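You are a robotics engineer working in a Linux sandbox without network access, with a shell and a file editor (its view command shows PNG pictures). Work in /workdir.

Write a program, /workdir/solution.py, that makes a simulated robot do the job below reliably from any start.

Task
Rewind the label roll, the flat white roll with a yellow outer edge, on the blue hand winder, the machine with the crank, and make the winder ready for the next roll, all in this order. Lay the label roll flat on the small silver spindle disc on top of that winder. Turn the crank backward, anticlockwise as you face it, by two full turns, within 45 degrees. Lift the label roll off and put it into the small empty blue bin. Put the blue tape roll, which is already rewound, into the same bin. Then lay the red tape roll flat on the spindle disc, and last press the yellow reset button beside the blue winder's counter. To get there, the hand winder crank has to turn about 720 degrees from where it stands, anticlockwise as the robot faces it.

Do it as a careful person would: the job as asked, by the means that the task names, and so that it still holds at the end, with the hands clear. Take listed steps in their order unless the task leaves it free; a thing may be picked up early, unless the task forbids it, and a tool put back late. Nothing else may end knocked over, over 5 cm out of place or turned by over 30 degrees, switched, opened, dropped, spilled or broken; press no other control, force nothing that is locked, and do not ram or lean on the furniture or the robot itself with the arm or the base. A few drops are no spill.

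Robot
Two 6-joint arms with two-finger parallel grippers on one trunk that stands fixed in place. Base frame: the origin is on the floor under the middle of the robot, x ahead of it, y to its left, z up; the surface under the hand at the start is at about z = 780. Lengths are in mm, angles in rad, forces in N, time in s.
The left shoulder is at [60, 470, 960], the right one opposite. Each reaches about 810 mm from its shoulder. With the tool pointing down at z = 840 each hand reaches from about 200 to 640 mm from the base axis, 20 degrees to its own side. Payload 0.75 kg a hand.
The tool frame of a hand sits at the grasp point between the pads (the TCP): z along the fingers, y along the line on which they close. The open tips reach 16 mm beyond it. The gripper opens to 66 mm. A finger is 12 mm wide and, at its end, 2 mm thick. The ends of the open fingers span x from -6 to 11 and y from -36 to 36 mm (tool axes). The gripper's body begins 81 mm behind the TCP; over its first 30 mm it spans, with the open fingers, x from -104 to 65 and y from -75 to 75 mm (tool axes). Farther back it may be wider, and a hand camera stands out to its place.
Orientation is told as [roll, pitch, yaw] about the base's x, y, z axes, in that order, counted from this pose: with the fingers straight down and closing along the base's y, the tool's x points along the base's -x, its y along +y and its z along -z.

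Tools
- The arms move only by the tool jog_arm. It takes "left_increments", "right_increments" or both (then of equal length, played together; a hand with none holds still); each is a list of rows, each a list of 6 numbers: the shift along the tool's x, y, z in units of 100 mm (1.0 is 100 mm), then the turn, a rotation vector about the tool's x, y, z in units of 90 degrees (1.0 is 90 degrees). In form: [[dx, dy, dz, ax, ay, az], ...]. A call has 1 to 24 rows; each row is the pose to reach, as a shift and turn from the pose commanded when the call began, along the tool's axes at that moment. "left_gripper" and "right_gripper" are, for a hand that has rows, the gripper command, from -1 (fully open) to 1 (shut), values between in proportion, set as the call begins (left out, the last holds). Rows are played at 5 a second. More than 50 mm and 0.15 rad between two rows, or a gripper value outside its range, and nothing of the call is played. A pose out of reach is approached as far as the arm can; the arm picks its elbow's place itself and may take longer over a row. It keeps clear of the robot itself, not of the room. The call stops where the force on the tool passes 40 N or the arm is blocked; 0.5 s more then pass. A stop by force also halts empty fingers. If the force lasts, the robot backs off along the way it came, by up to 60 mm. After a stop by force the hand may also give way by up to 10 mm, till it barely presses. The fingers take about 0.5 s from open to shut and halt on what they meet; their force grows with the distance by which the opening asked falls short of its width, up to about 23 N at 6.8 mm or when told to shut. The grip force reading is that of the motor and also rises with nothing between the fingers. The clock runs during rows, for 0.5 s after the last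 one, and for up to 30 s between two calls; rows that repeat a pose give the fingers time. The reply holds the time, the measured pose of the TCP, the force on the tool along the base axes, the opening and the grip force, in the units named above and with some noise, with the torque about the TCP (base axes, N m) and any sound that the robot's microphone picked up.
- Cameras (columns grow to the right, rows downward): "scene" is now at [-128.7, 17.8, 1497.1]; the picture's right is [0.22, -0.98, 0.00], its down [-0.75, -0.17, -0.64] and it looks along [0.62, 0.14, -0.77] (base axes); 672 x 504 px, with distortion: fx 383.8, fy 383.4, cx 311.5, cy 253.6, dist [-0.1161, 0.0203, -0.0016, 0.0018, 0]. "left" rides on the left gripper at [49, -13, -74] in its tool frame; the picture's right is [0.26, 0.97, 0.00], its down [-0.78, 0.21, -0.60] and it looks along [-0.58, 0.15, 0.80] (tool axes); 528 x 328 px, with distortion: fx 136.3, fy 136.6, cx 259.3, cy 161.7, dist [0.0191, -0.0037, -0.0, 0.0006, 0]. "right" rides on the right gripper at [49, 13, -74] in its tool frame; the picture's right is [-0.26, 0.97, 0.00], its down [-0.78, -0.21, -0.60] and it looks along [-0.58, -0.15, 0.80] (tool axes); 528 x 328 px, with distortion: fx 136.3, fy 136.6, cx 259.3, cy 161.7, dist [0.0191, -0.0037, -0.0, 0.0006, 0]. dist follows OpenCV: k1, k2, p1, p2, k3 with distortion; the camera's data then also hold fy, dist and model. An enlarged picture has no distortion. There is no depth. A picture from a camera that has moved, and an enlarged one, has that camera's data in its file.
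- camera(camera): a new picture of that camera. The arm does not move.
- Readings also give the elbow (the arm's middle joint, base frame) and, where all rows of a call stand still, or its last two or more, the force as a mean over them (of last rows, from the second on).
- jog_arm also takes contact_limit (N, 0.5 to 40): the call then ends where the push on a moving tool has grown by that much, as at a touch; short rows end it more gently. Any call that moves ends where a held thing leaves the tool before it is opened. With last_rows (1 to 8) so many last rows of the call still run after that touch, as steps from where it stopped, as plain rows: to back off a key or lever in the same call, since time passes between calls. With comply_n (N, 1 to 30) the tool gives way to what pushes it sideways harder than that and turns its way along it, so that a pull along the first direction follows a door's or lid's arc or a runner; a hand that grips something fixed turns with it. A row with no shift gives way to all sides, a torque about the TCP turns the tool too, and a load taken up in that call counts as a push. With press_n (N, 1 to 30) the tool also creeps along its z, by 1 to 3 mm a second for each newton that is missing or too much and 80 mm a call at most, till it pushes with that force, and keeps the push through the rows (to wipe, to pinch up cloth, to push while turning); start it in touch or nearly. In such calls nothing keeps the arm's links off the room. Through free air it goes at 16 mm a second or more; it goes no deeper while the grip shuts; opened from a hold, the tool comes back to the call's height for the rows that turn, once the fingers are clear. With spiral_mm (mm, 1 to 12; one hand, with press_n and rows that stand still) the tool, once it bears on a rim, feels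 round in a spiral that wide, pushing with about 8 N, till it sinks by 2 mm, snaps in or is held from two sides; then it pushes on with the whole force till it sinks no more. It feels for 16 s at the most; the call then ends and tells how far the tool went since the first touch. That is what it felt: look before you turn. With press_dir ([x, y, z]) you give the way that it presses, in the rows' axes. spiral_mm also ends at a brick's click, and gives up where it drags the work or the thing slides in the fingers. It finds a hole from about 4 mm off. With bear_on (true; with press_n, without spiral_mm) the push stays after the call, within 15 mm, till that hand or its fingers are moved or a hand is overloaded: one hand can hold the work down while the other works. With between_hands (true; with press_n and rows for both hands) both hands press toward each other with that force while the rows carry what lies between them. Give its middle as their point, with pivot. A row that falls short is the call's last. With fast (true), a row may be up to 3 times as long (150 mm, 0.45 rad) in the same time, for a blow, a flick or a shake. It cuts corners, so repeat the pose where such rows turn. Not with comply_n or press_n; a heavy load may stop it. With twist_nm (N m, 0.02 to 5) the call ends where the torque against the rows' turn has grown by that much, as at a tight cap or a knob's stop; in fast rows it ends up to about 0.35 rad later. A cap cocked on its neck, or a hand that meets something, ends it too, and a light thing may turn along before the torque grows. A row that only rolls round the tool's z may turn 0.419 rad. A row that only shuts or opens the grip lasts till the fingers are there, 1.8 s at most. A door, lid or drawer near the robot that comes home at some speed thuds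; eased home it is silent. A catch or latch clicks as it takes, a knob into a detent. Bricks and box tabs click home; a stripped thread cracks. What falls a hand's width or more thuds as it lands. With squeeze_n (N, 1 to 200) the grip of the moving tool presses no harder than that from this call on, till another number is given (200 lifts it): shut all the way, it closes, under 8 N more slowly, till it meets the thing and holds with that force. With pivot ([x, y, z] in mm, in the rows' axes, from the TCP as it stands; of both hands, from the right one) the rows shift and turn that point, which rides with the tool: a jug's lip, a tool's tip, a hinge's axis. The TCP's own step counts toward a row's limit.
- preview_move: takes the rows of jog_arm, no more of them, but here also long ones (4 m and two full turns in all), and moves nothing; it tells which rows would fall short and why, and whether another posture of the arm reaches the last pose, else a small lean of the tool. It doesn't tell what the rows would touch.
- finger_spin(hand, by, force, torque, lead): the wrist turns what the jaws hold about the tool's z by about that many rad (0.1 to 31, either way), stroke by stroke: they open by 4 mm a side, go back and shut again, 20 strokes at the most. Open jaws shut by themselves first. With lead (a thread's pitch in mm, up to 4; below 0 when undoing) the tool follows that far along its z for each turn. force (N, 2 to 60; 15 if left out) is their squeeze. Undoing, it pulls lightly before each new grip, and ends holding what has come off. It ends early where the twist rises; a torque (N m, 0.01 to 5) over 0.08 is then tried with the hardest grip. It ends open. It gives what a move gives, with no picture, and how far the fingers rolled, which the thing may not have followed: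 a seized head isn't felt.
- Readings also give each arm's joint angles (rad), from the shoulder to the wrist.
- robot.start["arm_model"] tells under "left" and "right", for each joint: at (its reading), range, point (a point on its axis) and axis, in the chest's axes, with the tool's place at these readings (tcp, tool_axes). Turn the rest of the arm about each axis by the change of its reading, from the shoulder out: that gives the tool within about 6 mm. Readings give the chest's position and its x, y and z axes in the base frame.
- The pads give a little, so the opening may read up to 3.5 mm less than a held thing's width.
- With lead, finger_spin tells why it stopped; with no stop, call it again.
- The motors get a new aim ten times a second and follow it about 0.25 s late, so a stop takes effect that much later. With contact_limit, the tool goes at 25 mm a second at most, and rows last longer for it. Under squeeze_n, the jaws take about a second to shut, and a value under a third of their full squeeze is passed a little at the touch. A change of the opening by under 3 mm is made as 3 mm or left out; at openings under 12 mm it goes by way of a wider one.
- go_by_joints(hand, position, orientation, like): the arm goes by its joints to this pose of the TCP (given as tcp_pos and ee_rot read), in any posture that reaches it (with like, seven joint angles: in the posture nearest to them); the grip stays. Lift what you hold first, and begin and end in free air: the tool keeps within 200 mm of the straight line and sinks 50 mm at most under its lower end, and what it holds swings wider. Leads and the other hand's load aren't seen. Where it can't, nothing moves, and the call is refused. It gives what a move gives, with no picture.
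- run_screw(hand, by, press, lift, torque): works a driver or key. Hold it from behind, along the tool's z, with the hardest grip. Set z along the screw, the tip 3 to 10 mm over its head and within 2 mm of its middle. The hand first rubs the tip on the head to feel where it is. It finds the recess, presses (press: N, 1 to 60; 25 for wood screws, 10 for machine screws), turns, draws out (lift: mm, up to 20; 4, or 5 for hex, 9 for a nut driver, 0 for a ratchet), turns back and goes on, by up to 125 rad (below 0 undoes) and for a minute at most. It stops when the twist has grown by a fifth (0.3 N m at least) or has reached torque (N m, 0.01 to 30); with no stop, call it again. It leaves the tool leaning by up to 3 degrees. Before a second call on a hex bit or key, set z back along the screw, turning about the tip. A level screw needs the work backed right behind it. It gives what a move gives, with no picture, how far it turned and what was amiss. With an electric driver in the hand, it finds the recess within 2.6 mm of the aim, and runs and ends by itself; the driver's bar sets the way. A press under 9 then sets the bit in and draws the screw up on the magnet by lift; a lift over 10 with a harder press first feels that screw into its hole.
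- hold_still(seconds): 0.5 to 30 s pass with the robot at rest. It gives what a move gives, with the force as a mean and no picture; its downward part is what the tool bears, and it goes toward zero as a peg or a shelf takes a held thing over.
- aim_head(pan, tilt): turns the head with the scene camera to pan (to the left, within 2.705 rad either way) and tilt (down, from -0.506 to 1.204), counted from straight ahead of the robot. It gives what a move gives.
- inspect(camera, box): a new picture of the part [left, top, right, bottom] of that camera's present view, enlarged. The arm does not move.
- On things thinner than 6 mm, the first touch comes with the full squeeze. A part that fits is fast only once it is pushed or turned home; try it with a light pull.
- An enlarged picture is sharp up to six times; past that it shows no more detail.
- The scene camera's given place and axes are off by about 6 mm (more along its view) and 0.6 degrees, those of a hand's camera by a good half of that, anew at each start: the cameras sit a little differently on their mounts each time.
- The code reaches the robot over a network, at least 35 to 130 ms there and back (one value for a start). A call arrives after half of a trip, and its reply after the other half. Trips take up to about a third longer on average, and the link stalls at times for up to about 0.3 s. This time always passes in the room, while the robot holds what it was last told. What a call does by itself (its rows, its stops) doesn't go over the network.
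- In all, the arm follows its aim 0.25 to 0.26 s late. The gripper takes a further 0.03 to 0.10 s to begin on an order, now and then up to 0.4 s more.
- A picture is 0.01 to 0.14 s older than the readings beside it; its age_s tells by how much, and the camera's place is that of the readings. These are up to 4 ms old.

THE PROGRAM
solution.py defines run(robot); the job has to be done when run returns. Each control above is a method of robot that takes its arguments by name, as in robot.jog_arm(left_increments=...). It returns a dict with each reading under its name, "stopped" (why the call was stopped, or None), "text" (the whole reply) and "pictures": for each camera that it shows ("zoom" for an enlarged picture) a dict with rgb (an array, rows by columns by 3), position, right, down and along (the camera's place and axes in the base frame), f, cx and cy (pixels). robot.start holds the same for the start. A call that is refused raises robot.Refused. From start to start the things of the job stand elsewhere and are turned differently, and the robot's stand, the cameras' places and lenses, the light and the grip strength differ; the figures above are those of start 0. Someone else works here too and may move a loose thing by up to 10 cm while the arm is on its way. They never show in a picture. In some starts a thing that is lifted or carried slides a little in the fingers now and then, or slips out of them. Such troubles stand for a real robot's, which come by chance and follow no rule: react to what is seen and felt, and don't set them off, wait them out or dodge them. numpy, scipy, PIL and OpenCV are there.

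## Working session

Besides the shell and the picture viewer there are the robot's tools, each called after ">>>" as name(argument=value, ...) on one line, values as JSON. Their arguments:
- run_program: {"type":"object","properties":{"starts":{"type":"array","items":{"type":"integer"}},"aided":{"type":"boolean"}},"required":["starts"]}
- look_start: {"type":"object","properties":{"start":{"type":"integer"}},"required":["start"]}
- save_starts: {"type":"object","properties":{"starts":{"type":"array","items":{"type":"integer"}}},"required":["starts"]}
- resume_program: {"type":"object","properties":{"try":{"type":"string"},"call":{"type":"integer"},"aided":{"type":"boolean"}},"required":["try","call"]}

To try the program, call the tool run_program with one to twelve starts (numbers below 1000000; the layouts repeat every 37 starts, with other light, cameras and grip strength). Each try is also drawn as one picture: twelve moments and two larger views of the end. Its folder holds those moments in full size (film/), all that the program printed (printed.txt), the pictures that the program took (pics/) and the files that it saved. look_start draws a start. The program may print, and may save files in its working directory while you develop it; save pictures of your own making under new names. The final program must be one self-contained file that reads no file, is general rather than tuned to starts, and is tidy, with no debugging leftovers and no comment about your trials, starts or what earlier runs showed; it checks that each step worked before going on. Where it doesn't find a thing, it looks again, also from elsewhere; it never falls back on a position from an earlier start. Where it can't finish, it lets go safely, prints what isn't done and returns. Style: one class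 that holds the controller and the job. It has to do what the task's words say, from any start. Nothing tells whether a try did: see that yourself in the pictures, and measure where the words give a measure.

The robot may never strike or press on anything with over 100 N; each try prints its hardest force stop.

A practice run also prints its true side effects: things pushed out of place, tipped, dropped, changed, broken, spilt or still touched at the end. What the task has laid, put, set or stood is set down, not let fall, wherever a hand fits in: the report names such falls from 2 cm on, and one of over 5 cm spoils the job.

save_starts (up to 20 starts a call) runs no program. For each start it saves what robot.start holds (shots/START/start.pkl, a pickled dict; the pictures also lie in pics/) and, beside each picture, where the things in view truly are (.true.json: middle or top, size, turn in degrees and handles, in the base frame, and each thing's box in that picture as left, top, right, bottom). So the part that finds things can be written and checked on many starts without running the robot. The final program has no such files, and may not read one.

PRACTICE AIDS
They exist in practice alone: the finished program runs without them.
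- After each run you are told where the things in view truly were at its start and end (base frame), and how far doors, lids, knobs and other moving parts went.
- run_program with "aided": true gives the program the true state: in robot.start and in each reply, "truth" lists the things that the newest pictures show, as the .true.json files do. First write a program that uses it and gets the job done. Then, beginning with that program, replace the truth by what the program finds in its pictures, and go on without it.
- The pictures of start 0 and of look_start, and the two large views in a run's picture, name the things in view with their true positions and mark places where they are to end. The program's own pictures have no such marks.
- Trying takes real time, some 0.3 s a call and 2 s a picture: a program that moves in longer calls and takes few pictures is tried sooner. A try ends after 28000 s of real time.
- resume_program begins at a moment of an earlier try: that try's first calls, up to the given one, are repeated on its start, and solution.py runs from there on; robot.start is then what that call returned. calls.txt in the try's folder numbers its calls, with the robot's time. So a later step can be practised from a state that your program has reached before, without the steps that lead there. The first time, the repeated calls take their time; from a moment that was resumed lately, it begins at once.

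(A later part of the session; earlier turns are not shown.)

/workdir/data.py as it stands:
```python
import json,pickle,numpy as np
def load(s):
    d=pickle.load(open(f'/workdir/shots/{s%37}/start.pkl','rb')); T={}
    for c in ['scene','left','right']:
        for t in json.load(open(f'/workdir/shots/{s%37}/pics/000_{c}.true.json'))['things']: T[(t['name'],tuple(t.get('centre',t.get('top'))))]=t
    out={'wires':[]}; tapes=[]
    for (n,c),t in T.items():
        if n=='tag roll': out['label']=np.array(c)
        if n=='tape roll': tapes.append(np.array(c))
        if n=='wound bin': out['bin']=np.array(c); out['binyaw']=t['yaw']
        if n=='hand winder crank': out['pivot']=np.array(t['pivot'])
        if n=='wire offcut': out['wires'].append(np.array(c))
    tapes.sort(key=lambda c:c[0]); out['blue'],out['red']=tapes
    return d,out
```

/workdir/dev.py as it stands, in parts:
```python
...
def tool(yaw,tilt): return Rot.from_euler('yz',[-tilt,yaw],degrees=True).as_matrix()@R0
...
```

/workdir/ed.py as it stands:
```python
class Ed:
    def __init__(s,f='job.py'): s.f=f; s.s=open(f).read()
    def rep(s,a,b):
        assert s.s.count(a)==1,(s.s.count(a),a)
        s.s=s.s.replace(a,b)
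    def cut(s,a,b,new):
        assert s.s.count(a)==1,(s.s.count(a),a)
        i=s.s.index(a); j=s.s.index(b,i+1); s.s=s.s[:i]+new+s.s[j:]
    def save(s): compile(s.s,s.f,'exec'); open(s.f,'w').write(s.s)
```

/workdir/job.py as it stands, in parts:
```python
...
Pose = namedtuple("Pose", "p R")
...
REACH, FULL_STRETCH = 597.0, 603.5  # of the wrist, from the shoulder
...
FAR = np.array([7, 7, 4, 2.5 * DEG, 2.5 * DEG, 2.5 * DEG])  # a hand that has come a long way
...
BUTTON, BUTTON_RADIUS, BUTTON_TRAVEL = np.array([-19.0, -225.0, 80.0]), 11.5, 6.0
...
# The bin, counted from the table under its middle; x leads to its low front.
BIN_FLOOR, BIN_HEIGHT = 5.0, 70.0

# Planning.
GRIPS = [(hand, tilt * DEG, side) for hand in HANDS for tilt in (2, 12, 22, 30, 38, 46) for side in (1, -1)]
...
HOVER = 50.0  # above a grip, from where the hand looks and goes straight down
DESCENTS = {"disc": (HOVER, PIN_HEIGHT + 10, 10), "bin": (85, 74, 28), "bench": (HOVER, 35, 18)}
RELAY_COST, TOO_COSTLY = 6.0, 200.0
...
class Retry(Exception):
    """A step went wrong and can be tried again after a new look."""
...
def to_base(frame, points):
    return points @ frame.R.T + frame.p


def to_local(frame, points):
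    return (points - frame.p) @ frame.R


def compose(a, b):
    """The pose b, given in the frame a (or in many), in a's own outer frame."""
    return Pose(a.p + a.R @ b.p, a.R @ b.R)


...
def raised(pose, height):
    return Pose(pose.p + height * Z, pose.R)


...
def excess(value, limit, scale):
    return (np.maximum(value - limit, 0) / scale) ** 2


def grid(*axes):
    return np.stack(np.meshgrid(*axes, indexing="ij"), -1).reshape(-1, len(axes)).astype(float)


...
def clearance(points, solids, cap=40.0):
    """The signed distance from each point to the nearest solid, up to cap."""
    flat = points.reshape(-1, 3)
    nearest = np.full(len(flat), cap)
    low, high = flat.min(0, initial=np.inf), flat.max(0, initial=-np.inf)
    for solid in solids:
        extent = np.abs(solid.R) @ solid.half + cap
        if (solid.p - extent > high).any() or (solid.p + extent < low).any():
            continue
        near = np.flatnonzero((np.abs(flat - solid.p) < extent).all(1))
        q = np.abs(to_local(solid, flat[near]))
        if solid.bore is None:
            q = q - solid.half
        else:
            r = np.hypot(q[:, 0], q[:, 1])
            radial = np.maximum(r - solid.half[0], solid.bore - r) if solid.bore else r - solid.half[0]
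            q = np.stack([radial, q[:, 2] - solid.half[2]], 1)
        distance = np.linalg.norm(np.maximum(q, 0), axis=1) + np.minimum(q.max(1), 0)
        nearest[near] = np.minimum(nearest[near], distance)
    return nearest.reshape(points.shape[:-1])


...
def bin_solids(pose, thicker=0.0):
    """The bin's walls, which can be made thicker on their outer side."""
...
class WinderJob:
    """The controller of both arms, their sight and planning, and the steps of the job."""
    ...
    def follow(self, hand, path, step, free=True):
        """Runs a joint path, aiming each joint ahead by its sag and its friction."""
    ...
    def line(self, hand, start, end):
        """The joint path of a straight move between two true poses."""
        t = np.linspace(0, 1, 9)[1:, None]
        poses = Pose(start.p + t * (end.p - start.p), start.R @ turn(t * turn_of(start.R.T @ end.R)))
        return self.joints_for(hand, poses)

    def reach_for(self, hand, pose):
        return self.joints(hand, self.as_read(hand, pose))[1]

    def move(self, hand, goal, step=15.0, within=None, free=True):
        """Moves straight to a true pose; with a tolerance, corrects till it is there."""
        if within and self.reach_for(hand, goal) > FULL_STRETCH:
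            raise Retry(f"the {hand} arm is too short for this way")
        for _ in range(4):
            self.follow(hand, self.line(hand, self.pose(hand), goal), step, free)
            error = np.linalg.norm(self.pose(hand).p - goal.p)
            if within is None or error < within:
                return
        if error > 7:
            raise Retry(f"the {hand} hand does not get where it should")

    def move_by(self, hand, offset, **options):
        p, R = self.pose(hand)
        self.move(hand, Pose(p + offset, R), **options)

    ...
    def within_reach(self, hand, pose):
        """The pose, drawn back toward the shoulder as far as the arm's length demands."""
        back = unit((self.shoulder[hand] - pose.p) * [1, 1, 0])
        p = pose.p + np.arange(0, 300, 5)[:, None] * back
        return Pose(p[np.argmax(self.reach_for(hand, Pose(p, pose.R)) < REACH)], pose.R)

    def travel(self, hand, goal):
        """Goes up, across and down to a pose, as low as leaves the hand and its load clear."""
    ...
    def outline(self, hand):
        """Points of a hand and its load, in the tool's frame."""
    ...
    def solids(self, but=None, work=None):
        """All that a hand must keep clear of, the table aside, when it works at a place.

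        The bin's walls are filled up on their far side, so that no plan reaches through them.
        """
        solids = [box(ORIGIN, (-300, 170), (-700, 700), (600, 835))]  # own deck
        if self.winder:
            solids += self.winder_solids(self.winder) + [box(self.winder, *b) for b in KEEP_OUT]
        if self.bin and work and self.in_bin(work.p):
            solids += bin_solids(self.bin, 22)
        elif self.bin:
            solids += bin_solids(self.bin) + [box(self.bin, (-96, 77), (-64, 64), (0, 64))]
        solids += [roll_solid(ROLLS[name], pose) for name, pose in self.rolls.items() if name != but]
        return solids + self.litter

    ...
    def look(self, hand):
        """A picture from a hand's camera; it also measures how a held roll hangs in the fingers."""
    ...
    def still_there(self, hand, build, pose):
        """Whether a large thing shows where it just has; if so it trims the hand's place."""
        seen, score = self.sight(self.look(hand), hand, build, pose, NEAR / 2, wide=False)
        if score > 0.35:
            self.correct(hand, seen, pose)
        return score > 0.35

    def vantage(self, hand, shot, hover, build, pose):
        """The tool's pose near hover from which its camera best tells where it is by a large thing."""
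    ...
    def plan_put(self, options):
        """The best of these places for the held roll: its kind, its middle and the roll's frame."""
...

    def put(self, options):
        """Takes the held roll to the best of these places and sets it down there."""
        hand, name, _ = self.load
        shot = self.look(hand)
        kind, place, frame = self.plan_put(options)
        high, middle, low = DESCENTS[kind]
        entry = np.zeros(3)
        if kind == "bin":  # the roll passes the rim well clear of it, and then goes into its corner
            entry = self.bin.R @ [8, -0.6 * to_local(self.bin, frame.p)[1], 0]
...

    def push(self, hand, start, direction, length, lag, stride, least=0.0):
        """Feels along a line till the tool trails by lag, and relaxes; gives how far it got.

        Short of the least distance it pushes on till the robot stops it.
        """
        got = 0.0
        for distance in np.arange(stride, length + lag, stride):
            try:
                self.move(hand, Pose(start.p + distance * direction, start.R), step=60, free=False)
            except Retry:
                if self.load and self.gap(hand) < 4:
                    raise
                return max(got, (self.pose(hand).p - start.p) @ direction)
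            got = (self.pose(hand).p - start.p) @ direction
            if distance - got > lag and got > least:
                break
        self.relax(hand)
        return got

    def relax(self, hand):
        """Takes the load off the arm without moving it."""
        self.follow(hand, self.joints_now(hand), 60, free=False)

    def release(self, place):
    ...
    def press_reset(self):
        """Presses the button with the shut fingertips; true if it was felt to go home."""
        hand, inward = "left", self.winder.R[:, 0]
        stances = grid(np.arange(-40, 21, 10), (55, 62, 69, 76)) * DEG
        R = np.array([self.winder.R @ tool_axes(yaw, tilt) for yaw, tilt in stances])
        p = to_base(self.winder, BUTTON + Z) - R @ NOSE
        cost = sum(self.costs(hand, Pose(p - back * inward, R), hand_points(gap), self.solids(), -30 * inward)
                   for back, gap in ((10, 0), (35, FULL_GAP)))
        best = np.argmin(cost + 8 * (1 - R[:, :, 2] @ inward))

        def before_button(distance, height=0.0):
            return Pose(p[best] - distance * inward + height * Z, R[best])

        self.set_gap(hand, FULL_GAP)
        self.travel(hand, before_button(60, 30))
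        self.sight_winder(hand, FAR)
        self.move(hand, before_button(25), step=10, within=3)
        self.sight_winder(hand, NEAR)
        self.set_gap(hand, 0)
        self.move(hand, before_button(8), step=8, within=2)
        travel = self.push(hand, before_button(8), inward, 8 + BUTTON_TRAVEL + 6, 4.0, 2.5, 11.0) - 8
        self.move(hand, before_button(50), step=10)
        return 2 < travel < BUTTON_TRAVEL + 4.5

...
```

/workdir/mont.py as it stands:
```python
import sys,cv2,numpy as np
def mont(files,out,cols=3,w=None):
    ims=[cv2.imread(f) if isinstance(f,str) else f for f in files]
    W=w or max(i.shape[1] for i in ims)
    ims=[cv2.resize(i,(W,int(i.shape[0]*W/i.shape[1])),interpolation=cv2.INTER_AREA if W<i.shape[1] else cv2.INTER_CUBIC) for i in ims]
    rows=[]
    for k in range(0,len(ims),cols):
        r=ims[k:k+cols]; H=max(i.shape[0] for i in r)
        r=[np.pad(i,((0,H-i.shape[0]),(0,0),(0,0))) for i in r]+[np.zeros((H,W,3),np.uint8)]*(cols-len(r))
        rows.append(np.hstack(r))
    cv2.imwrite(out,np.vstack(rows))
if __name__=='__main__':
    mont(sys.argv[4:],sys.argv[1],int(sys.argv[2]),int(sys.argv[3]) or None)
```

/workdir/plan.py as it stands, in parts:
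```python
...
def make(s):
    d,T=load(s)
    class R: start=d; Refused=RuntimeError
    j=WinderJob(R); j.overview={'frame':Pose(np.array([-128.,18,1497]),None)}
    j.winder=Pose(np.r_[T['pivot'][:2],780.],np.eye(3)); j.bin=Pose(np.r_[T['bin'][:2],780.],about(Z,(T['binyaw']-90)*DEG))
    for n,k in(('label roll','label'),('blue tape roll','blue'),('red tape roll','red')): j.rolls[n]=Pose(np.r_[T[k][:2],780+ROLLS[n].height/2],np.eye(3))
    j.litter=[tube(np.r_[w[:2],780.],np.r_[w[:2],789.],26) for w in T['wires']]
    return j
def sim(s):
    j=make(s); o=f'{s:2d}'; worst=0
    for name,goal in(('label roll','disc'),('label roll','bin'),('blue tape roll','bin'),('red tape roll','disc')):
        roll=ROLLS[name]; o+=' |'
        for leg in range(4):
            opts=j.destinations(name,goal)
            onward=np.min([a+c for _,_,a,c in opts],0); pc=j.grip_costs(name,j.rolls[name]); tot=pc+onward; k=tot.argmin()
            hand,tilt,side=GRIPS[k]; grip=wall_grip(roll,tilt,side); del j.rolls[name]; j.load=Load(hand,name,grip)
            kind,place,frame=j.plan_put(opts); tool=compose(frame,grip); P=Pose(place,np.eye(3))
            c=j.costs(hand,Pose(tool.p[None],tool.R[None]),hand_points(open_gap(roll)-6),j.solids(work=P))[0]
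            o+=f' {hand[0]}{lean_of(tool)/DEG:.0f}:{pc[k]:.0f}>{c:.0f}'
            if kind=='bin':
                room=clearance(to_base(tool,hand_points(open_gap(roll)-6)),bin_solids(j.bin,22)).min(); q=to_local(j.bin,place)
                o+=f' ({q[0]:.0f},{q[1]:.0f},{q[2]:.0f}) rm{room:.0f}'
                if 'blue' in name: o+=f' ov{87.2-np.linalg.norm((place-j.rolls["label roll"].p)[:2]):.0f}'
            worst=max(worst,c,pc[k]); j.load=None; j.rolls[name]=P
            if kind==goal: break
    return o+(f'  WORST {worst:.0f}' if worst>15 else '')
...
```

```bash
cd /workdir && cat > e2.py <<'E'
from ed import Ed
e=Ed()
e.cut('        for _ in range(4):\n            self.follow(hand, self.line(hand, self.pose(hand), goal), step, free)','    def move_by(','''        trim = self.trim[hand]
        for blocked_from in (18, 12, 9, 7):
            self.follow(hand, self.line(hand, self.pose(hand), goal), step, free)
            error = np.linalg.norm(self.pose(hand).p - goal.p)
            if within is None or error < within:
                return
            if error > blocked_from:
                self.trim[hand] = trim
                self.relax(hand)
                raise Retry(f"the {hand} hand does not get where it should")

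''')
e.rep('''"bin": (85, 74, 28)''','''"bin": (85, 74, 38)''')
e.cut('    def put(self, options):','    def push(self, hand','''    def way_into_bin(self, hand, tool):
        """The level offset from a pose in the bin at which hand and load best pass the rim."""
        steps = np.arange(-24, 25, 4)
        offsets = grid(steps, steps, [0]) @ self.bin.R.T
        points = np.vstack([to_base(raised(tool, height), self.outline(hand)) for height in (62, 38)])
        room = clearance(points + offsets[:, None], bin_solids(self.bin, THICK_WALL), 16).min(1)
        reach = self.reach_for(hand, Pose(tool.p + offsets + 74 * Z, tool.R))
        return offsets[np.argmin(excess(reach, REACH - 8, 3) + 0.1 * np.linalg.norm(offsets, axis=1) - room)]

    def put(self, options):
        """Takes the held roll to the best of these places and sets it down there."""
        hand, name, _ = self.load
        shot = self.look(hand)
        kind, place, frame = self.plan_put(options)
        high, middle, low = DESCENTS[kind]
        entry = self.way_into_bin(hand, compose(frame, self.load.grip)) if kind == "bin" else 0

        def above(height, aside=entry):
            return compose(Pose(frame.p + aside + height * Z, frame.R), self.load.grip)

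        if kind == "bench":
            self.travel(hand, self.within_reach(hand, above(high)))
            self.look(hand)
        else:
            build, pose, sight = {"disc": (self.build_winder, self.winder, self.sight_winder),
                                  "bin": (self.build_bin, self.bin, self.sight_bin)}[kind]
            self.travel(hand, self.vantage(hand, shot, self.within_reach(hand, above(high)), build, pose))
            sight(hand, FAR)
            self.move(hand, self.within_reach(hand, above(high)))
            self.move(hand, above(middle), step=8, within=2.5)
            if not self.still_there(hand, build, pose):
                sight(hand, FAR)
        self.move(hand, above(middle), step=8, within=2.5)
        if kind == "bin":
            if self.push(hand, above(middle), -Z, middle - low, 7.0, 6.0) < middle - low - 7:
                raise Retry(f"the {name} catches on the bin's rim")
            self.move(hand, above(low, aside=0), step=5, free=False)
        else:
            self.move(hand, above(low), step=8, within=2.5)
        left_over = low - self.push(hand, above(low, aside=0), -Z, low + 32, 7.0, 4.0)
        if not -22 < left_over < (35 if kind == "bin" else 14):
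            raise Retry(f"the {name} does not come to rest where it should")
        self.release(place)

''')
e.rep('for distance in np.arange(stride, length + lag, stride):','for distance in np.arange(stride, length + 0.1, stride):')
e.rep('8 + BUTTON_TRAVEL + 6, 4.0, 2.5, 11.0)','8 + BUTTON_TRAVEL + 9, 4.0, 2.5, 11.0)')
e.rep('solids += bin_solids(self.bin, 22)','solids += bin_solids(self.bin, THICK_WALL)')
e.rep('BIN_FLOOR, BIN_HEIGHT = 5.0, 70.0\n','BIN_FLOOR, BIN_HEIGHT = 5.0, 70.0\nTHICK_WALL = 22.0  # added to its walls in planning, so that no finger is planned through them\n')
e.rep('''when it works at a place.

        The bin's walls are filled up on their far side, so that no plan reaches through them.
        """''','''when it works at a place."""''')
e.save()
e=Ed('plan.py')
e.rep("                if 'blue' in name","                w=j.way_into_bin(hand,tool)@j.bin.R; o+=f' e{w[0]:.0f},{w[1]:.0f}'\n                if 'blue' in name")
e.save()
E
python3 e2.py && OMP_NUM_THREADS=1 python3 plan.py | cut -d'|' -f1,3,4 | head -40; grep -l "REPLY" runs/01[1-3]*/log.txt | while read f; do grep -H "REPLY" $f | grep -v "click" | cut -c1-210; done | head -40
```

```text
 0 | l38:1>6 (-46,12,18) rm5 e0,0 | r25:2>1 (38,-20,14) rm13 e0,4 ov-3 
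 1 | l33:1>1 (-46,12,18) rm8 e0,0 | l22:0>1 (38,-20,14) rm11 e12,4 ov-3 
 2 | l33:1>1 r17:3>0 (-46,12,18) rm16 e12,-12 | l22:1>0 r22:2>1 (38,-20,14) rm12 e0,4 ov-3 
 3 | l33:1>1 r17:4>0 (-46,-12,18) rm14 e4,8 | r20:1>3 (38,20,14) rm3 e-4,-16 ov-3 
 4 | l30:3>1 (-46,12,18) rm9 e0,0 | l22:0>0 (38,-20,14) rm11 e0,4 ov-3 
 5 | l33:2>0 r2:0>0 (-46,-12,18) rm21 e12,12 | r22:0>1 (38,20,14) rm11 e0,-4 ov-3 
 6 | l38:1>5 (-46,12,18) rm5 e0,0 | l30:3>0 (38,-20,14) rm11 e16,4 ov-3 
 7 | l33:2>0 r2:0>0 (-46,-12,18) rm21 e12,12 | r22:0>1 (38,20,14) rm11 e0,-4 ov-3 
 8 | l33:2>1 r12:0>0 (-46,12,18) rm19 e12,-12 | r25:2>1 (38,-20,14) rm14 e0,4 ov-3 
 9 | l41:10>2 r30:0>1 (-46,12,18) rm8 e0,0 | r25:3>1 (38,-20,14) rm13 e0,4 ov-3 
10 | l30:3>1 (-46,12,18) rm9 e0,0 | l25:1>0 (38,-20,14) rm12 e0,4 ov-3 
11 | l43:1>3 (-46,12,18) rm7 e0,0 | l30:1>0 (38,-20,14) rm11 e16,4 ov-3 
12 | l33:1>1 r12:1>0 (-46,12,18) rm19 e12,-12 | r25:4>6 (38,-20,14) rm12 e0,8 ov-3 
13 | l38:2>0 r12:1>0 (-46,12,18) rm19 e12,-12 | r25:2>1 (38,-20,14) rm13 e0,4 ov-3 
14 | l28:1>4 (-46,12,18) rm4 e12,-12 | l22:0>0 r22:1>1 (38,-20,14) rm12 e0,4 ov-3 
15 | l30:3>1 (-46,12,18) rm7 e0,0 | l25:1>0 (38,-20,14) rm13 e0,4 ov-3 
16 | l41:2>4 (-46,-12,18) rm10 e0,0 | l38:1>4 (38,20,15) rm6 e0,0 ov-3 
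17 | l33:1>5 (-46,12,18) rm6 e8,-12 | l30:6>3 (38,-20,15) rm5 e8,8 ov-3 
18 | l33:2>0 r12:0>0 (-46,12,18) rm19 e12,-12 | r25:8>0 (38,-20,14) rm13 e-0,4 ov-3 
19 | l30:3>1 (-46,12,18) rm9 e0,0 | l22:2>0 (38,-20,14) rm11 e0,4 ov-3 
20 | l38:1>7 (-46,12,18) rm5 e0,0 | r20:1>1 (38,-20,14) rm10 e0,16 ov-3 
21 | l30:3>1 (-46,12,18) rm9 e0,0 | l22:0>0 (38,-20,14) rm11 e0,4 ov-3 
22 | l33:2>0 r2:0>0 (-46,-12,18) rm28 e12,12 | r22:0>1 (38,20,14) rm11 e0,-4 ov-3 
23 | l43:1>5 (-46,12,18) rm6 e4,-0 | l33:1>3 (38,-20,14) rm12 e20,4 ov-3 
24 | l33:2>1 r12:0>0 (-46,-12,18) rm19 e12,12 | r25:2>0 (38,20,14) rm13 e0,-4 ov-3 
25 | l38:1>6 (-46,12,18) rm5 e0,0 | r20:1>1 (38,-20,14) rm10 e0,16 ov-3 
26 | l38:1>5 (-46,12,18) rm5 e0,0 | r22:2>1 (38,-20,14) rm11 e0,4 ov-3 
27 | l33:1>0 r17:1>0 (-46,-12,18) rm15 e12,12 | l33:2>1 (38,20,14) rm9 e-0,-4 ov-3 
28 | l33:1>1 r25:1>2 (-46,12,18) rm8 e0,0 | l33:2>5 (38,-20,14) rm7 e-0,8 ov-3 
29 | l33:1>1 r12:1>0 (-46,-12,18) rm19 e12,12 | r22:0>0 (38,20,14) rm11 e0,-4 ov-3 
30 | l28:1>6 (-46,-12,18) rm3 e12,12 | l30:1>0 r22:0>0 (38,20,15) rm12 e0,-4 ov-3 
31 | l33:1>0 r12:0>0 (-46,-12,18) rm19 e12,12 | r22:4>0 (38,20,15) rm12 e0,-4 ov-3 
32 | l28:1>4 (-46,-12,18) rm4 e12,12 | l30:2>6 (38,20,14) rm6 e0,-16 ov-3 
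33 | l46:1>2 r12:1>0 (-46,-12,18) rm19 e12,12 | l30:1>2 (38,20,14) rm12 e0,-4 ov-3 
34 | l30:3>1 (-46,12,18) rm9 e0,0 | l22:0>0 (38,-20,14) rm11 e0,4 ov-3 
35 | l28:2>4 (-46,12,18) rm5 e12,-16 | r25:4>0 (38,-20,14) rm13 e0,4 ov-3 
36 | l46:1>7 (-46,12,18) rm3 e-0,-12 | l30:0>2 (38,-20,14) rm5 e8,8 ov-3 
37.71298360824585
runs/012_start24/log.txt:c97 t162   REPLY jog_arm stopped in row 12 (left hand): the force on the tool passed its limit at 40 N (the readings are from after the stop); the commanded pose is now the measured one
runs/012_start24/log.txt:c344 t515   REPLY jog_arm stopped in row 3 (left hand): the force on the tool passed its limit at 40 N (the readings are from after the stop); the commanded pose is now the measured one
runs/012_start25/log.txt:c90 t140   REPLY jog_arm stopped in row 20 (left hand): the force on the tool passed its limit at 40 N (the readings are from after the stop); the commanded pose is now the measured one
runs/012_start27/log.txt:c396 t633   REPLY jog_arm stopped in row 1 (left hand): the force on the tool passed its limit at 40 N (the readings are from after the stop); the commanded pose is now the measured one
runs/012_start29/log.txt:c84 t130   REPLY jog_arm stopped in row 14 (left hand): the force on the tool passed its limit at 40 N (the readings are from after the stop); the commanded pose is now the measured one
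runs/012_start29/log.txt:c122 t203   REPLY jog_arm stopped in row 24 (left hand): the force on the tool passed its limit at 40 N (the readings are from after the stop); the commanded pose is now the measured on
runs/012_start29/log.txt:c136 t229   REPLY jog_arm stopped in row 15 (left hand): the force on the tool passed its limit at 40 N (the readings are from after the stop); the commanded pose is now the measured on
runs/012_start29/log.txt:c227 t352    REPLY jog_arm stopped in row 6 (right hand): the held thing left the tool; the commanded pose is now the measured one
runs/012_start29/log.txt:c649 t876    REPLY jog_arm stopped in row 5 (left hand): the force on the tool passed its limit at 40 N (the readings are from after the stop); the commanded pose is now the measured on
runs/012_start9/log.txt:c303 t439    REPLY jog_arm stopped in row 5 (right hand): the held thing left the tool; the commanded pose is now the measured one
runs/012_start9/log.txt:c387 t552   REPLY jog_arm stopped in row 1 (left hand): the force on the tool passed its limit at 40 N (the readings are from after the stop); the commanded pose is now the measured one
runs/013_start11/log.txt:c323 t493   REPLY jog_arm [] stopped in row 1 (left hand): the force on the tool passed its limit at 40 N (th
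runs/013_start13/log.txt:c276 t400    REPLY jog_arm [] stopped in row 6 (right hand): the held thing left the tool; the commanded pose 
runs/013_start17/log.txt:c172 t268    REPLY jog_arm [] stopped in row 1 (left hand): the force on the tool passed its limit at 40 N (th
runs/013_start17/log.txt:c331 t476   REPLY jog_arm [] stopped in row 1 (left hand): the force on the tool passed its limit at 40 N (th
runs/013_start18/log.txt:c315 t459   REPLY jog_arm [] stopped in row 1 (left hand): the force on the tool passed its limit at 40 N (th
runs/013_start5/log.txt:c369 t554   REPLY jog_arm [] stopped in row 1 (left hand): the force on the tool passed its limit at 40 N (th
runs/013_start7/log.txt:c356 t532   REPLY jog_arm [] stopped in row 1 (left hand): the force on the tool passed its limit at 40 N (th
runs/013_start8/log.txt:c340 t492   REPLY jog_arm [] stopped in row 1 (left hand): the force on the tool passed its limit at 40 N (th
```

```bash
cd /workdir && cat > t19.py <<'E'
import plan,sys
from off import *
o=WinderJob.way_into_bin
def w(s,hand,tool):
    r=o(s,hand,tool)
    if s.load.name=='label roll':
        print('tool',to_local(s.bin,tool.p),'z',s.bin.R.T@tool.R[:,2])
        for off in((0,0),(8,0),(8,-8),(12,-12),(0,-12),(8,8)):
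            v=s.bin.R@np.r_[off,0]; ol=s.outline(hand)
            cs=[clearance(to_base(raised(tool,h),ol)+v,bin_solids(s.bin,22),16) for h in(62,38)]
            print(off,[(round(c.min(),1),ol[c.argmin()].round().tolist()) for c in cs],s.reach_for(hand,Pose(tool.p+v+74*Z,tool.R)).round())
    return r
WinderJob.way_into_bin=w
for s in(0,4,9): plan.sim(s)
E
python3 t19.py
```

```text
tool [-28.25 -19.04  32.02] z [-0.53 -0.31 -0.79]
(0, 0) [(np.int64(1), [39.0, -74.0, 3.0]), (np.int64(2), [-13.0, -65.0, 45.0])] 575.0
(8, 0) [(np.int64(1), [39.0, -74.0, 3.0]), (np.int64(4), [-4.0, 39.0, 7.0])] 568.0
(8, -8) [(np.int64(6), [8.0, 35.0, 16.0]), (np.int64(-2), [-4.0, 39.0, 7.0])] 571.0
(12, -12) [(np.int64(6), [8.0, 33.0, 16.0]), (np.int64(-2), [-4.0, 33.0, 7.0])] 570.0
(0, -12) [(np.int64(2), [-13.0, -65.0, 45.0]), (np.int64(-2), [-4.0, 33.0, 7.0])] 580.0
(8, 8) [(np.int64(-3), [46.0, -65.0, -2.0]), (np.int64(-3), [39.0, -74.0, 3.0])] 564.0
tool [-28.25 -19.04  32.32] z [-0.43 -0.25 -0.87]
(0, 0) [(np.int64(1), [39.0, -74.0, 9.0]), (np.int64(2), [-19.0, -65.0, 43.0])] 554.0
(8, 0) [(np.int64(1), [39.0, -74.0, 9.0]), (np.int64(4), [-4.0, 39.0, 7.0])] 547.0
(8, -8) [(np.int64(6), [8.0, 35.0, 16.0]), (np.int64(-2), [-4.0, 39.0, 7.0])] 551.0
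(12, -12) [(np.int64(6), [8.0, 33.0, 16.0]), (np.int64(-2), [-4.0, 33.0, 7.0])] 549.0
(0, -12) [(np.int64(2), [-19.0, -65.0, 43.0]), (np.int64(-2), [-4.0, 33.0, 7.0])] 559.0
(8, 8) [(np.int64(-3), [46.0, -65.0, 5.0]), (np.int64(-3), [39.0, -74.0, 9.0])] 543.0
tool [-28.8  -19.35  32.32] z [-0.44 -0.24 -0.87]
(0, 0) [(np.int64(1), [39.0, -74.0, 9.0]), (np.int64(2), [-19.0, -65.0, 43.0])] 450.0
(8, 0) [(np.int64(1), [39.0, -74.0, 9.0]), (np.int64(4), [-4.0, 39.0, 7.0])] 446.0
(8, -8) [(np.int64(6), [8.0, 35.0, 16.0]), (np.int64(-2), [-4.0, 39.0, 7.0])] 453.0
(12, -12) [(np.int64(6), [8.0, 33.0, 16.0]), (np.int64(-2), [-4.0, 33.0, 7.0])] 454.0
(0, -12) [(np.int64(2), [-19.0, -65.0, 43.0]), (np.int64(-2), [-4.0, 33.0, 7.0])] 460.0
(8, 8) [(np.int64(-3), [46.0, -65.0, 5.0]), (np.int64(-3), [39.0, -74.0, 9.0])] 439.0
```

```bash
cd /workdir && sed -i 's/nearest = np.full(len(flat), cap)/nearest = np.full(len(flat), cap, float)/' job.py && sed -i "s/^    j=WinderJob(R);/    d['left_opening']=d['right_opening']=16.; j=WinderJob(R);/" plan.py && OMP_NUM_THREADS=1 python3 plan.py | cut -d'|' -f1,3,4 | head -40
```

```text
 0 | l38:1>5 (-46,12,18) rm5 e12,-12 | r25:2>1 (38,-20,14) rm13 e0,16 ov-3 
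 1 | l33:1>1 (-46,12,18) rm8 e12,-12 | l22:0>1 (38,-20,14) rm11 e-0,16 ov-3 
 2 | l33:1>1 r17:3>0 (-46,12,18) rm16 e12,-12 | l22:1>0 r22:2>0 (38,-20,14) rm12 e0,16 ov-3 
 3 | l33:1>1 r17:3>0 (-46,-12,18) rm14 e12,12 | r20:1>3 (38,20,14) rm3 e0,-16 ov-3 
 4 | l30:3>1 (-46,12,18) rm9 e12,-12 | l22:0>0 (38,-20,14) rm11 e0,16 ov-3 
 5 | l33:2>0 r2:0>0 (-46,-12,18) rm21 e12,12 | r22:0>0 (38,20,14) rm11 e0,-16 ov-3 
 6 | l38:1>5 (-46,12,18) rm5 e12,-12 | l30:2>0 (38,-20,14) rm11 e0,12 ov-3 
 7 | l33:2>0 r2:0>0 (-46,-12,18) rm21 e12,12 | r22:0>0 (38,20,14) rm11 e0,-16 ov-3 
 8 | l33:2>1 r12:0>0 (-46,-12,18) rm15 e12,12 | r25:3>2 (38,20,14) rm13 e-0,-16 ov-3 
 9 | l41:10>2 r30:0>1 (-46,12,18) rm8 e12,-12 | r25:3>1 (38,-20,14) rm13 e0,16 ov-3 
10 | l30:3>1 (-46,12,18) rm9 e12,-12 | l30:1>0 (38,-20,14) rm11 e0,12 ov-3 
11 | l43:1>3 (-46,12,18) rm7 e12,-12 | l30:1>0 (38,-20,14) rm11 e0,12 ov-3 
12 | l33:1>1 r12:1>0 (-46,12,18) rm19 e12,-12 | r25:4>6 (38,-20,14) rm12 e0,16 ov-3 
13 | l38:2>0 r12:1>0 (-46,12,18) rm19 e12,-12 | r25:2>1 (38,-20,14) rm13 e0,16 ov-3 
14 | l28:1>4 (-46,12,18) rm4 e12,-16 | l22:0>0 r22:1>0 (38,-20,14) rm11 e0,16 ov-3 
15 | l30:3>1 (-46,12,18) rm7 e12,-12 | l25:1>0 (38,-20,14) rm13 e0,16 ov-3 
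16 | l41:2>4 (-46,-12,18) rm10 e12,12 | l38:1>4 (38,20,15) rm6 e4,-12 ov-3 
17 | l33:1>4 (-46,12,18) rm6 e12,-12 | l30:5>3 (38,-20,15) rm5 e-0,16 ov-3 
18 | l33:2>0 r12:0>0 (-46,12,18) rm19 e12,-12 | r33:2>1 (38,-20,14) rm14 e-0,16 ov-3 
19 | l30:3>1 (-46,12,18) rm9 e12,-12 | l22:1>0 (38,-20,14) rm11 e0,16 ov-3 
20 | l43:1>3 (-46,12,18) rm7 e12,-12 | r25:0>3 (38,-20,14) rm4 e0,16 ov-3 
21 | l30:3>1 (-46,12,18) rm9 e12,-12 | l22:0>0 (38,-20,14) rm11 e0,16 ov-3 
22 | l33:2>0 r2:0>0 (-46,-12,18) rm28 e12,12 | r22:0>0 (38,20,14) rm11 e0,-16 ov-3 
23 | l43:1>5 (-46,12,18) rm6 e16,-12 | l33:1>3 (38,-20,14) rm12 e-0,16 ov-3 
24 | l33:2>0 r12:0>0 (-46,-12,18) rm19 e12,12 | r25:1>0 (38,20,14) rm13 e0,-16 ov-3 
25 | l38:1>6 (-46,12,18) rm5 e12,-12 | r22:0>3 (38,-20,14) rm3 e0,16 ov-3 
26 | l38:1>5 (-46,12,18) rm5 e12,-12 | r22:2>1 (38,-20,14) rm11 e0,16 ov-3 
27 | l33:1>0 r17:1>0 (-46,-12,18) rm15 e12,12 | l33:2>1 (38,20,14) rm9 e-0,-16 ov-3 
28 | l33:1>1 r25:1>1 (-46,12,18) rm8 e12,-12 | l33:2>5 (38,-20,14) rm7 e-0,16 ov-3 
29 | l33:1>1 r12:1>0 (-46,-12,18) rm19 e12,12 | r22:0>0 (38,20,14) rm11 e0,-16 ov-3 
30 | l28:1>6 (-46,-12,18) rm3 e12,16 | l30:1>0 r22:0>0 (38,20,15) rm12 e0,-16 ov-3 
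31 | l33:1>1 r12:0>0 (-46,-12,18) rm19 e12,12 | r25:2>1 (38,20,15) rm14 e0,-16 ov-3 
32 | l33:1>2 l22:0>4 (-46,12,18) rm5 e12,-12 | l33:2>4 (38,-20,14) rm7 e-0,16 ov-3 
33 | l46:1>2 r12:1>0 (-46,-12,18) rm19 e12,12 | l30:1>2 (38,20,14) rm12 e0,-16 ov-3 
34 | l30:3>1 (-46,12,18) rm9 e12,-12 | l22:0>0 (38,-20,14) rm11 e0,16 ov-3 
35 | l28:2>3 (-46,12,18) rm5 e12,-16 | r25:4>0 (38,-20,14) rm13 e0,16 ov-3 
36 | l46:1>7 (-46,12,18) rm3 e4,-4 | l30:0>2 (38,-20,14) rm5 e0,16 ov-3 
35.997925996780396
```

>>> run_program(starts=[20,21,22,23,28,32,33,35,42,44,47,55], aided=true)

```text
start 20: the program ran to its end; ended at 504 s after 351 calls; force stops 0; side effects: none; picture: runs/014_start20/film.png
truly, at the start (base frame, mm): tag roll middle [319.0, 60.0, 793.0], turned -171.0 degrees; hand winder spindle top [690.0, 340.0, 944.0], turned -90.0 degrees; hand winder crank middle [539.0, 340.0, 900.0], turned to -0.0 degrees (shut 0.0, open 360.0); wound bin middle [372.0, -115.0, 815.0], turned 180.0 degrees; tape roll middle [528.0, -37.0, 789.0], turned -108.0 degrees; tape roll middle [649.0, -79.0, 789.0], turned 74.0 degrees; hand winder reset button middle [566.0, 115.0, 860.0], slid to -0.0 (shut 0.0, open 6.0); wire offcut middle [367.0, 210.0, 784.0], turned -1.0 degrees; wire offcut middle [321.0, 345.0, 784.0], turned 57.0 degrees; wire offcut middle [452.0, 107.0, 784.0], turned -111.0 degrees
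truly, at the end (base frame, mm): tag roll middle [363.0, -163.0, 797.0], turned -106.0 degrees; hand winder spindle top [690.0, 340.0, 944.0], turned -61.0 degrees; hand winder crank middle [539.0, 337.0, 900.0], turned to -715.1 degrees (shut 0.0, open 360.0); wound bin middle [371.0, -115.0, 815.0], turned 179.0 degrees; tape roll middle [393.0, -77.0, 793.0], turned -108.0 degrees; tape roll middle [691.0, 346.0, 953.0], turned 140.0 degrees; hand winder reset button middle [566.0, 115.0, 860.0], slid to -0.0 (shut 0.0, open 6.0); wire offcut middle [321.0, 345.0, 784.0], turned 57.0 degrees; slot liner former power switch middle [564.0, -460.0, 842.0], turned to 0.0 degrees (shut 0.0, open 90.0); bobbin middle [386.0, 745.0, 800.0], turned 180.0 degrees; coil winder start button middle [516.0, 710.0, 845.0], slid to -0.0 (shut 0.0, open 6.0); wire offcut middle [367.0, 210.0, 784.0], turned -1.0 degrees; slot liner former guard middle [687.0, -505.0, 978.0], turned to -0.0 degrees (shut 0.0, open 95.0); coil winder reset button middle [516.0, 780.0, 845.0], slid to -0.0 (shut 0.0, open 6.0); slot liner former creasing roller middle [710.0, -500.0, 950.0], turned to 0.0 degrees (shut 0.0, open 360.0); bobbin middle [378.0, 830.0, 800.0], turned -154.0 degrees
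truly, parts that move: hand winder crank turns from 0 (shut) to 360 (open) degrees: -0 at the start, -715.1 to -0 on the way, -715.1 at the end; hand winder reset button slides from 0 (shut) to 6 (open) mm: -0 at the start, -0 to 6 on the way, -0 at the end; coil winder start button slides from 0 (shut) to 6 (open) mm: -0 at the start, -0 to -0 on the way, -0 at the end; coil winder reset button slides from 0 (shut) to 6 (open) mm: -0 at the start, -0 to -0 on the way, -0 at the end; hand winder spindle turns from 0 (shut) to 360 (open) degrees: -0 at the start, -4290.8 to -0 on the way, -4290.8 at the end; hand winder spindle turns from 0 (shut) to 360 (open) degrees: -0 at the start, -0 to -0 on the way, -0 at the end; slot liner former power switch turns from 0 (shut) to 90 (open) degrees: 0 at the start, 0 to 0 on the way, 0 at the end; slot liner former guard turns from 0 (shut) to 95 (open) degrees: -0 at the start, -0 to -0 on the way, -0 at the end
The job is done.

start 21: the program ran to its end; ended at 526 s after 345 calls; force stops 0; side effects: none; picture: runs/014_start21/film.png
truly, at the start (base frame, mm): tag roll middle [327.0, 125.0, 793.0], turned 165.0 degrees; hand winder spindle top [690.0, 390.0, 944.0], turned -90.0 degrees; hand winder crank middle [539.0, 390.0, 900.0], turned to -0.0 degrees (shut 0.0, open 360.0); wound bin middle [350.0, -65.0, 815.0], turned -180.0 degrees; tape roll middle [532.0, 60.0, 789.0], turned -48.0 degrees; tape roll middle [590.0, -72.0, 789.0], turned -175.0 degrees; hand winder reset button middle [566.0, 165.0, 860.0], slid to -0.0 (shut 0.0, open 6.0); wire offcut middle [345.0, 260.0, 784.0], turned -1.0 degrees; wire offcut middle [299.0, 395.0, 784.0], turned 58.0 degrees; slot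 liner former power switch middle [564.0, -410.0, 842.0], turned to 0.0 degrees (shut 0.0, open 90.0); slot liner former guard middle [688.0, -455.0, 978.0], turned to -0.0 degrees (shut 0.0, open 95.0)
truly, at the end (base frame, mm): tag roll middle [341.0, -114.0, 797.0], turned 99.0 degrees; hand winder spindle top [690.0, 390.0, 944.0], turned -95.0 degrees; hand winder crank middle [539.0, 391.0, 900.0], turned to -720.8 degrees (shut 0.0, open 360.0); wound bin middle [349.0, -66.0, 815.0], turned -179.0 degrees; tape roll middle [331.0, -29.0, 793.0], turned -103.0 degrees; tape roll middle [689.0, 394.0, 953.0], turned -79.0 degrees; hand winder reset button middle [566.0, 165.0, 860.0], slid to -0.0 (shut 0.0, open 6.0); wire offcut middle [299.0, 395.0, 784.0], turned 58.0 degrees; slot liner former power switch middle [564.0, -410.0, 842.0], turned to 0.0 degrees (shut 0.0, open 90.0); wire offcut middle [345.0, 260.0, 784.0], turned -1.0 degrees; slot liner former guard middle [688.0, -455.0, 978.0], turned to -0.0 degrees (shut 0.0, open 95.0); coil winder start button middle [516.0, 760.0, 845.0], slid to -0.0 (shut 0.0, open 6.0); bobbin middle [386.0, 795.0, 800.0], turned 180.0 degrees; hand winder spindle middle [690.0, 390.0, 939.0], turned to -4325.0 degrees (shut 0.0, open 360.0); slot liner former creasing roller middle [710.0, -450.0, 950.0], turned to 0.0 degrees (shut 0.0, open 360.0); slot lining bench first drawer middle [467.0, -590.0, 627.0], slid to 0.0 (shut 0.0, open 340.0)
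truly, parts that move: hand winder crank turns from 0 (shut) to 360 (open) degrees: -0 at the start, -720.8 to -0 on the way, -720.8 at the end; hand winder reset button slides from 0 (shut) to 6 (open) mm: -0 at the start, -0 to 6 on the way, -0 at the end; slot liner former power switch turns from 0 (shut) to 90 (open) degrees: 0 at the start, 0 to 0 on the way, 0 at the end; slot liner former guard turns from 0 (shut) to 95 (open) degrees: -0 at the start, -0 to -0 on the way, -0 at the end; coil winder start button slides from 0 (shut) to 6 (open) mm: -0 at the start, -0 to -0 on the way, -0 at the end; hand winder spindle turns from 0 (shut) to 360 (open) degrees: -0 at the start, -4325 to -0 on the way, -4325 at the end; coil winder reset button slides from 0 (shut) to 6 (open) mm: -0 at the start, -0 to -0 on the way, -0 at the end; slot liner former start button slides from 0 (shut) to 6 (open) mm: -0 at the start, -0 to -0 on the way, -0 at the end
A step went wrong: the crank is not where it should be
The job is done.

start 22: the program ran to its end; ended at 236 s after 151 calls; force stops 0; side effects: none; picture: runs/014_start22/film.png
truly, at the start (base frame, mm): tag roll middle [330.0, 25.0, 793.0], turned 100.0 degrees; hand winder spindle top [690.0, 290.0, 944.0], turned -90.0 degrees; hand winder crank middle [539.0, 290.0, 900.0], turned to -0.0 degrees (shut 0.0, open 360.0); wound bin middle [374.0, -165.0, 815.0], turned -180.0 degrees; tape roll middle [524.0, -85.0, 789.0], turned 83.0 degrees; tape roll middle [549.0, -211.0, 789.0], turned 99.0 degrees; hand winder reset button middle [566.0, 65.0, 860.0], slid to -0.0 (shut 0.0, open 6.0); wire offcut middle [369.0, 160.0, 784.0], turned -1.0 degrees; wire offcut middle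 [323.0, 295.0, 784.0], turned 58.0 degrees; wire offcut middle [454.0, 57.0, 784.0], turned -111.0 degrees
truly, at the end (base frame, mm): tag roll middle [692.0, 282.0, 957.0], turned 34.0 degrees; hand winder spindle top [690.0, 290.0, 944.0], turned 108.0 degrees; hand winder crank middle [539.0, 274.0, 834.0], turned to -207.0 degrees (shut 0.0, open 360.0); wound bin middle [374.0, -165.0, 815.0], turned -180.0 degrees; tape roll middle [524.0, -85.0, 789.0], turned 83.0 degrees; tape roll middle [549.0, -211.0, 789.0], turned 99.0 degrees; hand winder reset button middle [566.0, 65.0, 860.0], slid to -0.0 (shut 0.0, open 6.0); wire offcut middle [369.0, 160.0, 784.0], turned -1.0 degrees; wire offcut middle [323.0, 295.0, 784.0], turned 58.0 degrees; wire offcut middle [454.0, 57.0, 784.0], turned -111.0 degrees; coil winding bench second drawer middle [467.0, 190.0, 627.0], slid to 0.0 (shut 0.0, open 340.0); hand winder spindle middle [690.0, 290.0, 939.0], turned to -1242.0 degrees (shut 0.0, open 360.0); slot liner former power switch middle [564.0, -510.0, 842.0], turned to 0.0 degrees (shut 0.0, open 90.0); slot liner former guard middle [688.0, -555.0, 978.0], turned to -0.0 degrees (shut 0.0, open 95.0); slot liner former creasing roller middle [710.0, -550.0, 950.0], turned to 0.0 degrees (shut 0.0, open 360.0); coil winder start button middle [516.0, 660.0, 845.0], slid to -0.0 (shut 0.0, open 6.0)
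truly, parts that move: hand winder crank turns from 0 (shut) to 360 (open) degrees: -0 at the start, -207 to -0 on the way, -207 at the end; hand winder reset button slides from 0 (shut) to 6 (open) mm: -0 at the start, -0 to -0 on the way, -0 at the end; coil winder start button slides from 0 (shut) to 6 (open) mm: -0 at the start, -0 to -0 on the way, -0 at the end; coil winder reset button slides from 0 (shut) to 6 (open) mm: -0 at the start, -0 to -0 on the way, -0 at the end; hand winder spindle turns from 0 (shut) to 360 (open) degrees: -0 at the start, -1242 to -0 on the way, -1242 at the end; slot liner former power switch turns from 0 (shut) to 90 (open) degrees: 0 at the start, 0 to 0 on the way, 0 at the end; slot liner former guard turns from 0 (shut) to 95 (open) degrees: -0 at the start, -0 to -0 on the way, -0 at the end; hand winder spindle turns from 0 (shut) to 360 (open) degrees: -0 at the start, -0 to -0 on the way, -0 at the end
A step went wrong: the left camera does not show what it should
A step went wrong: the left camera does not show what it should
A step went wrong: the left camera does not show what it should
A step went wrong: the left camera does not show what it should
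A step went wrong: the left camera does not show what it should
A step went wrong: the crank is not where it should be
A step went wrong: row 1 steps farther than a row can; nothing moved
A step went wrong: row 1 steps farther than a row can; nothing moved
A step went wrong: row 1 steps farther than a row can; nothing moved
A step went wrong: row 1 steps farther than a row can; nothing moved
A step went wrong: row 1 steps farther than a row can; nothing moved
A step went wrong: row 1 steps farther than a row can; nothing moved
A step went wrong: row 1 steps farther than a row can; nothing moved
A step went wrong: row 1 steps farther than a row can; nothing moved
A step went wrong: row 1 steps farther than a row can; nothing moved
A step went wrong: row 1 steps farther than a row can; nothing moved
A step went wrong: row 1 steps farther than a row can; nothing moved
A step went wrong: row 1 steps farther than a row can; nothing moved
A step went wrong: row 1 steps farther than a row can; nothing moved
A step went wrong: row 1 steps farther than a row can; nothing moved
A step went wrong: row 1 steps farther than a row can; nothing moved
Not done: turn the crank back by two turns; put the label roll into the bin; put the blue tape roll into the bin; lay the red tape roll on the disc; press the reset button.

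start 23: the program ran to its end; ended at 498 s after 339 calls; force stops 0; side effects: none; picture: runs/014_start23/film.png
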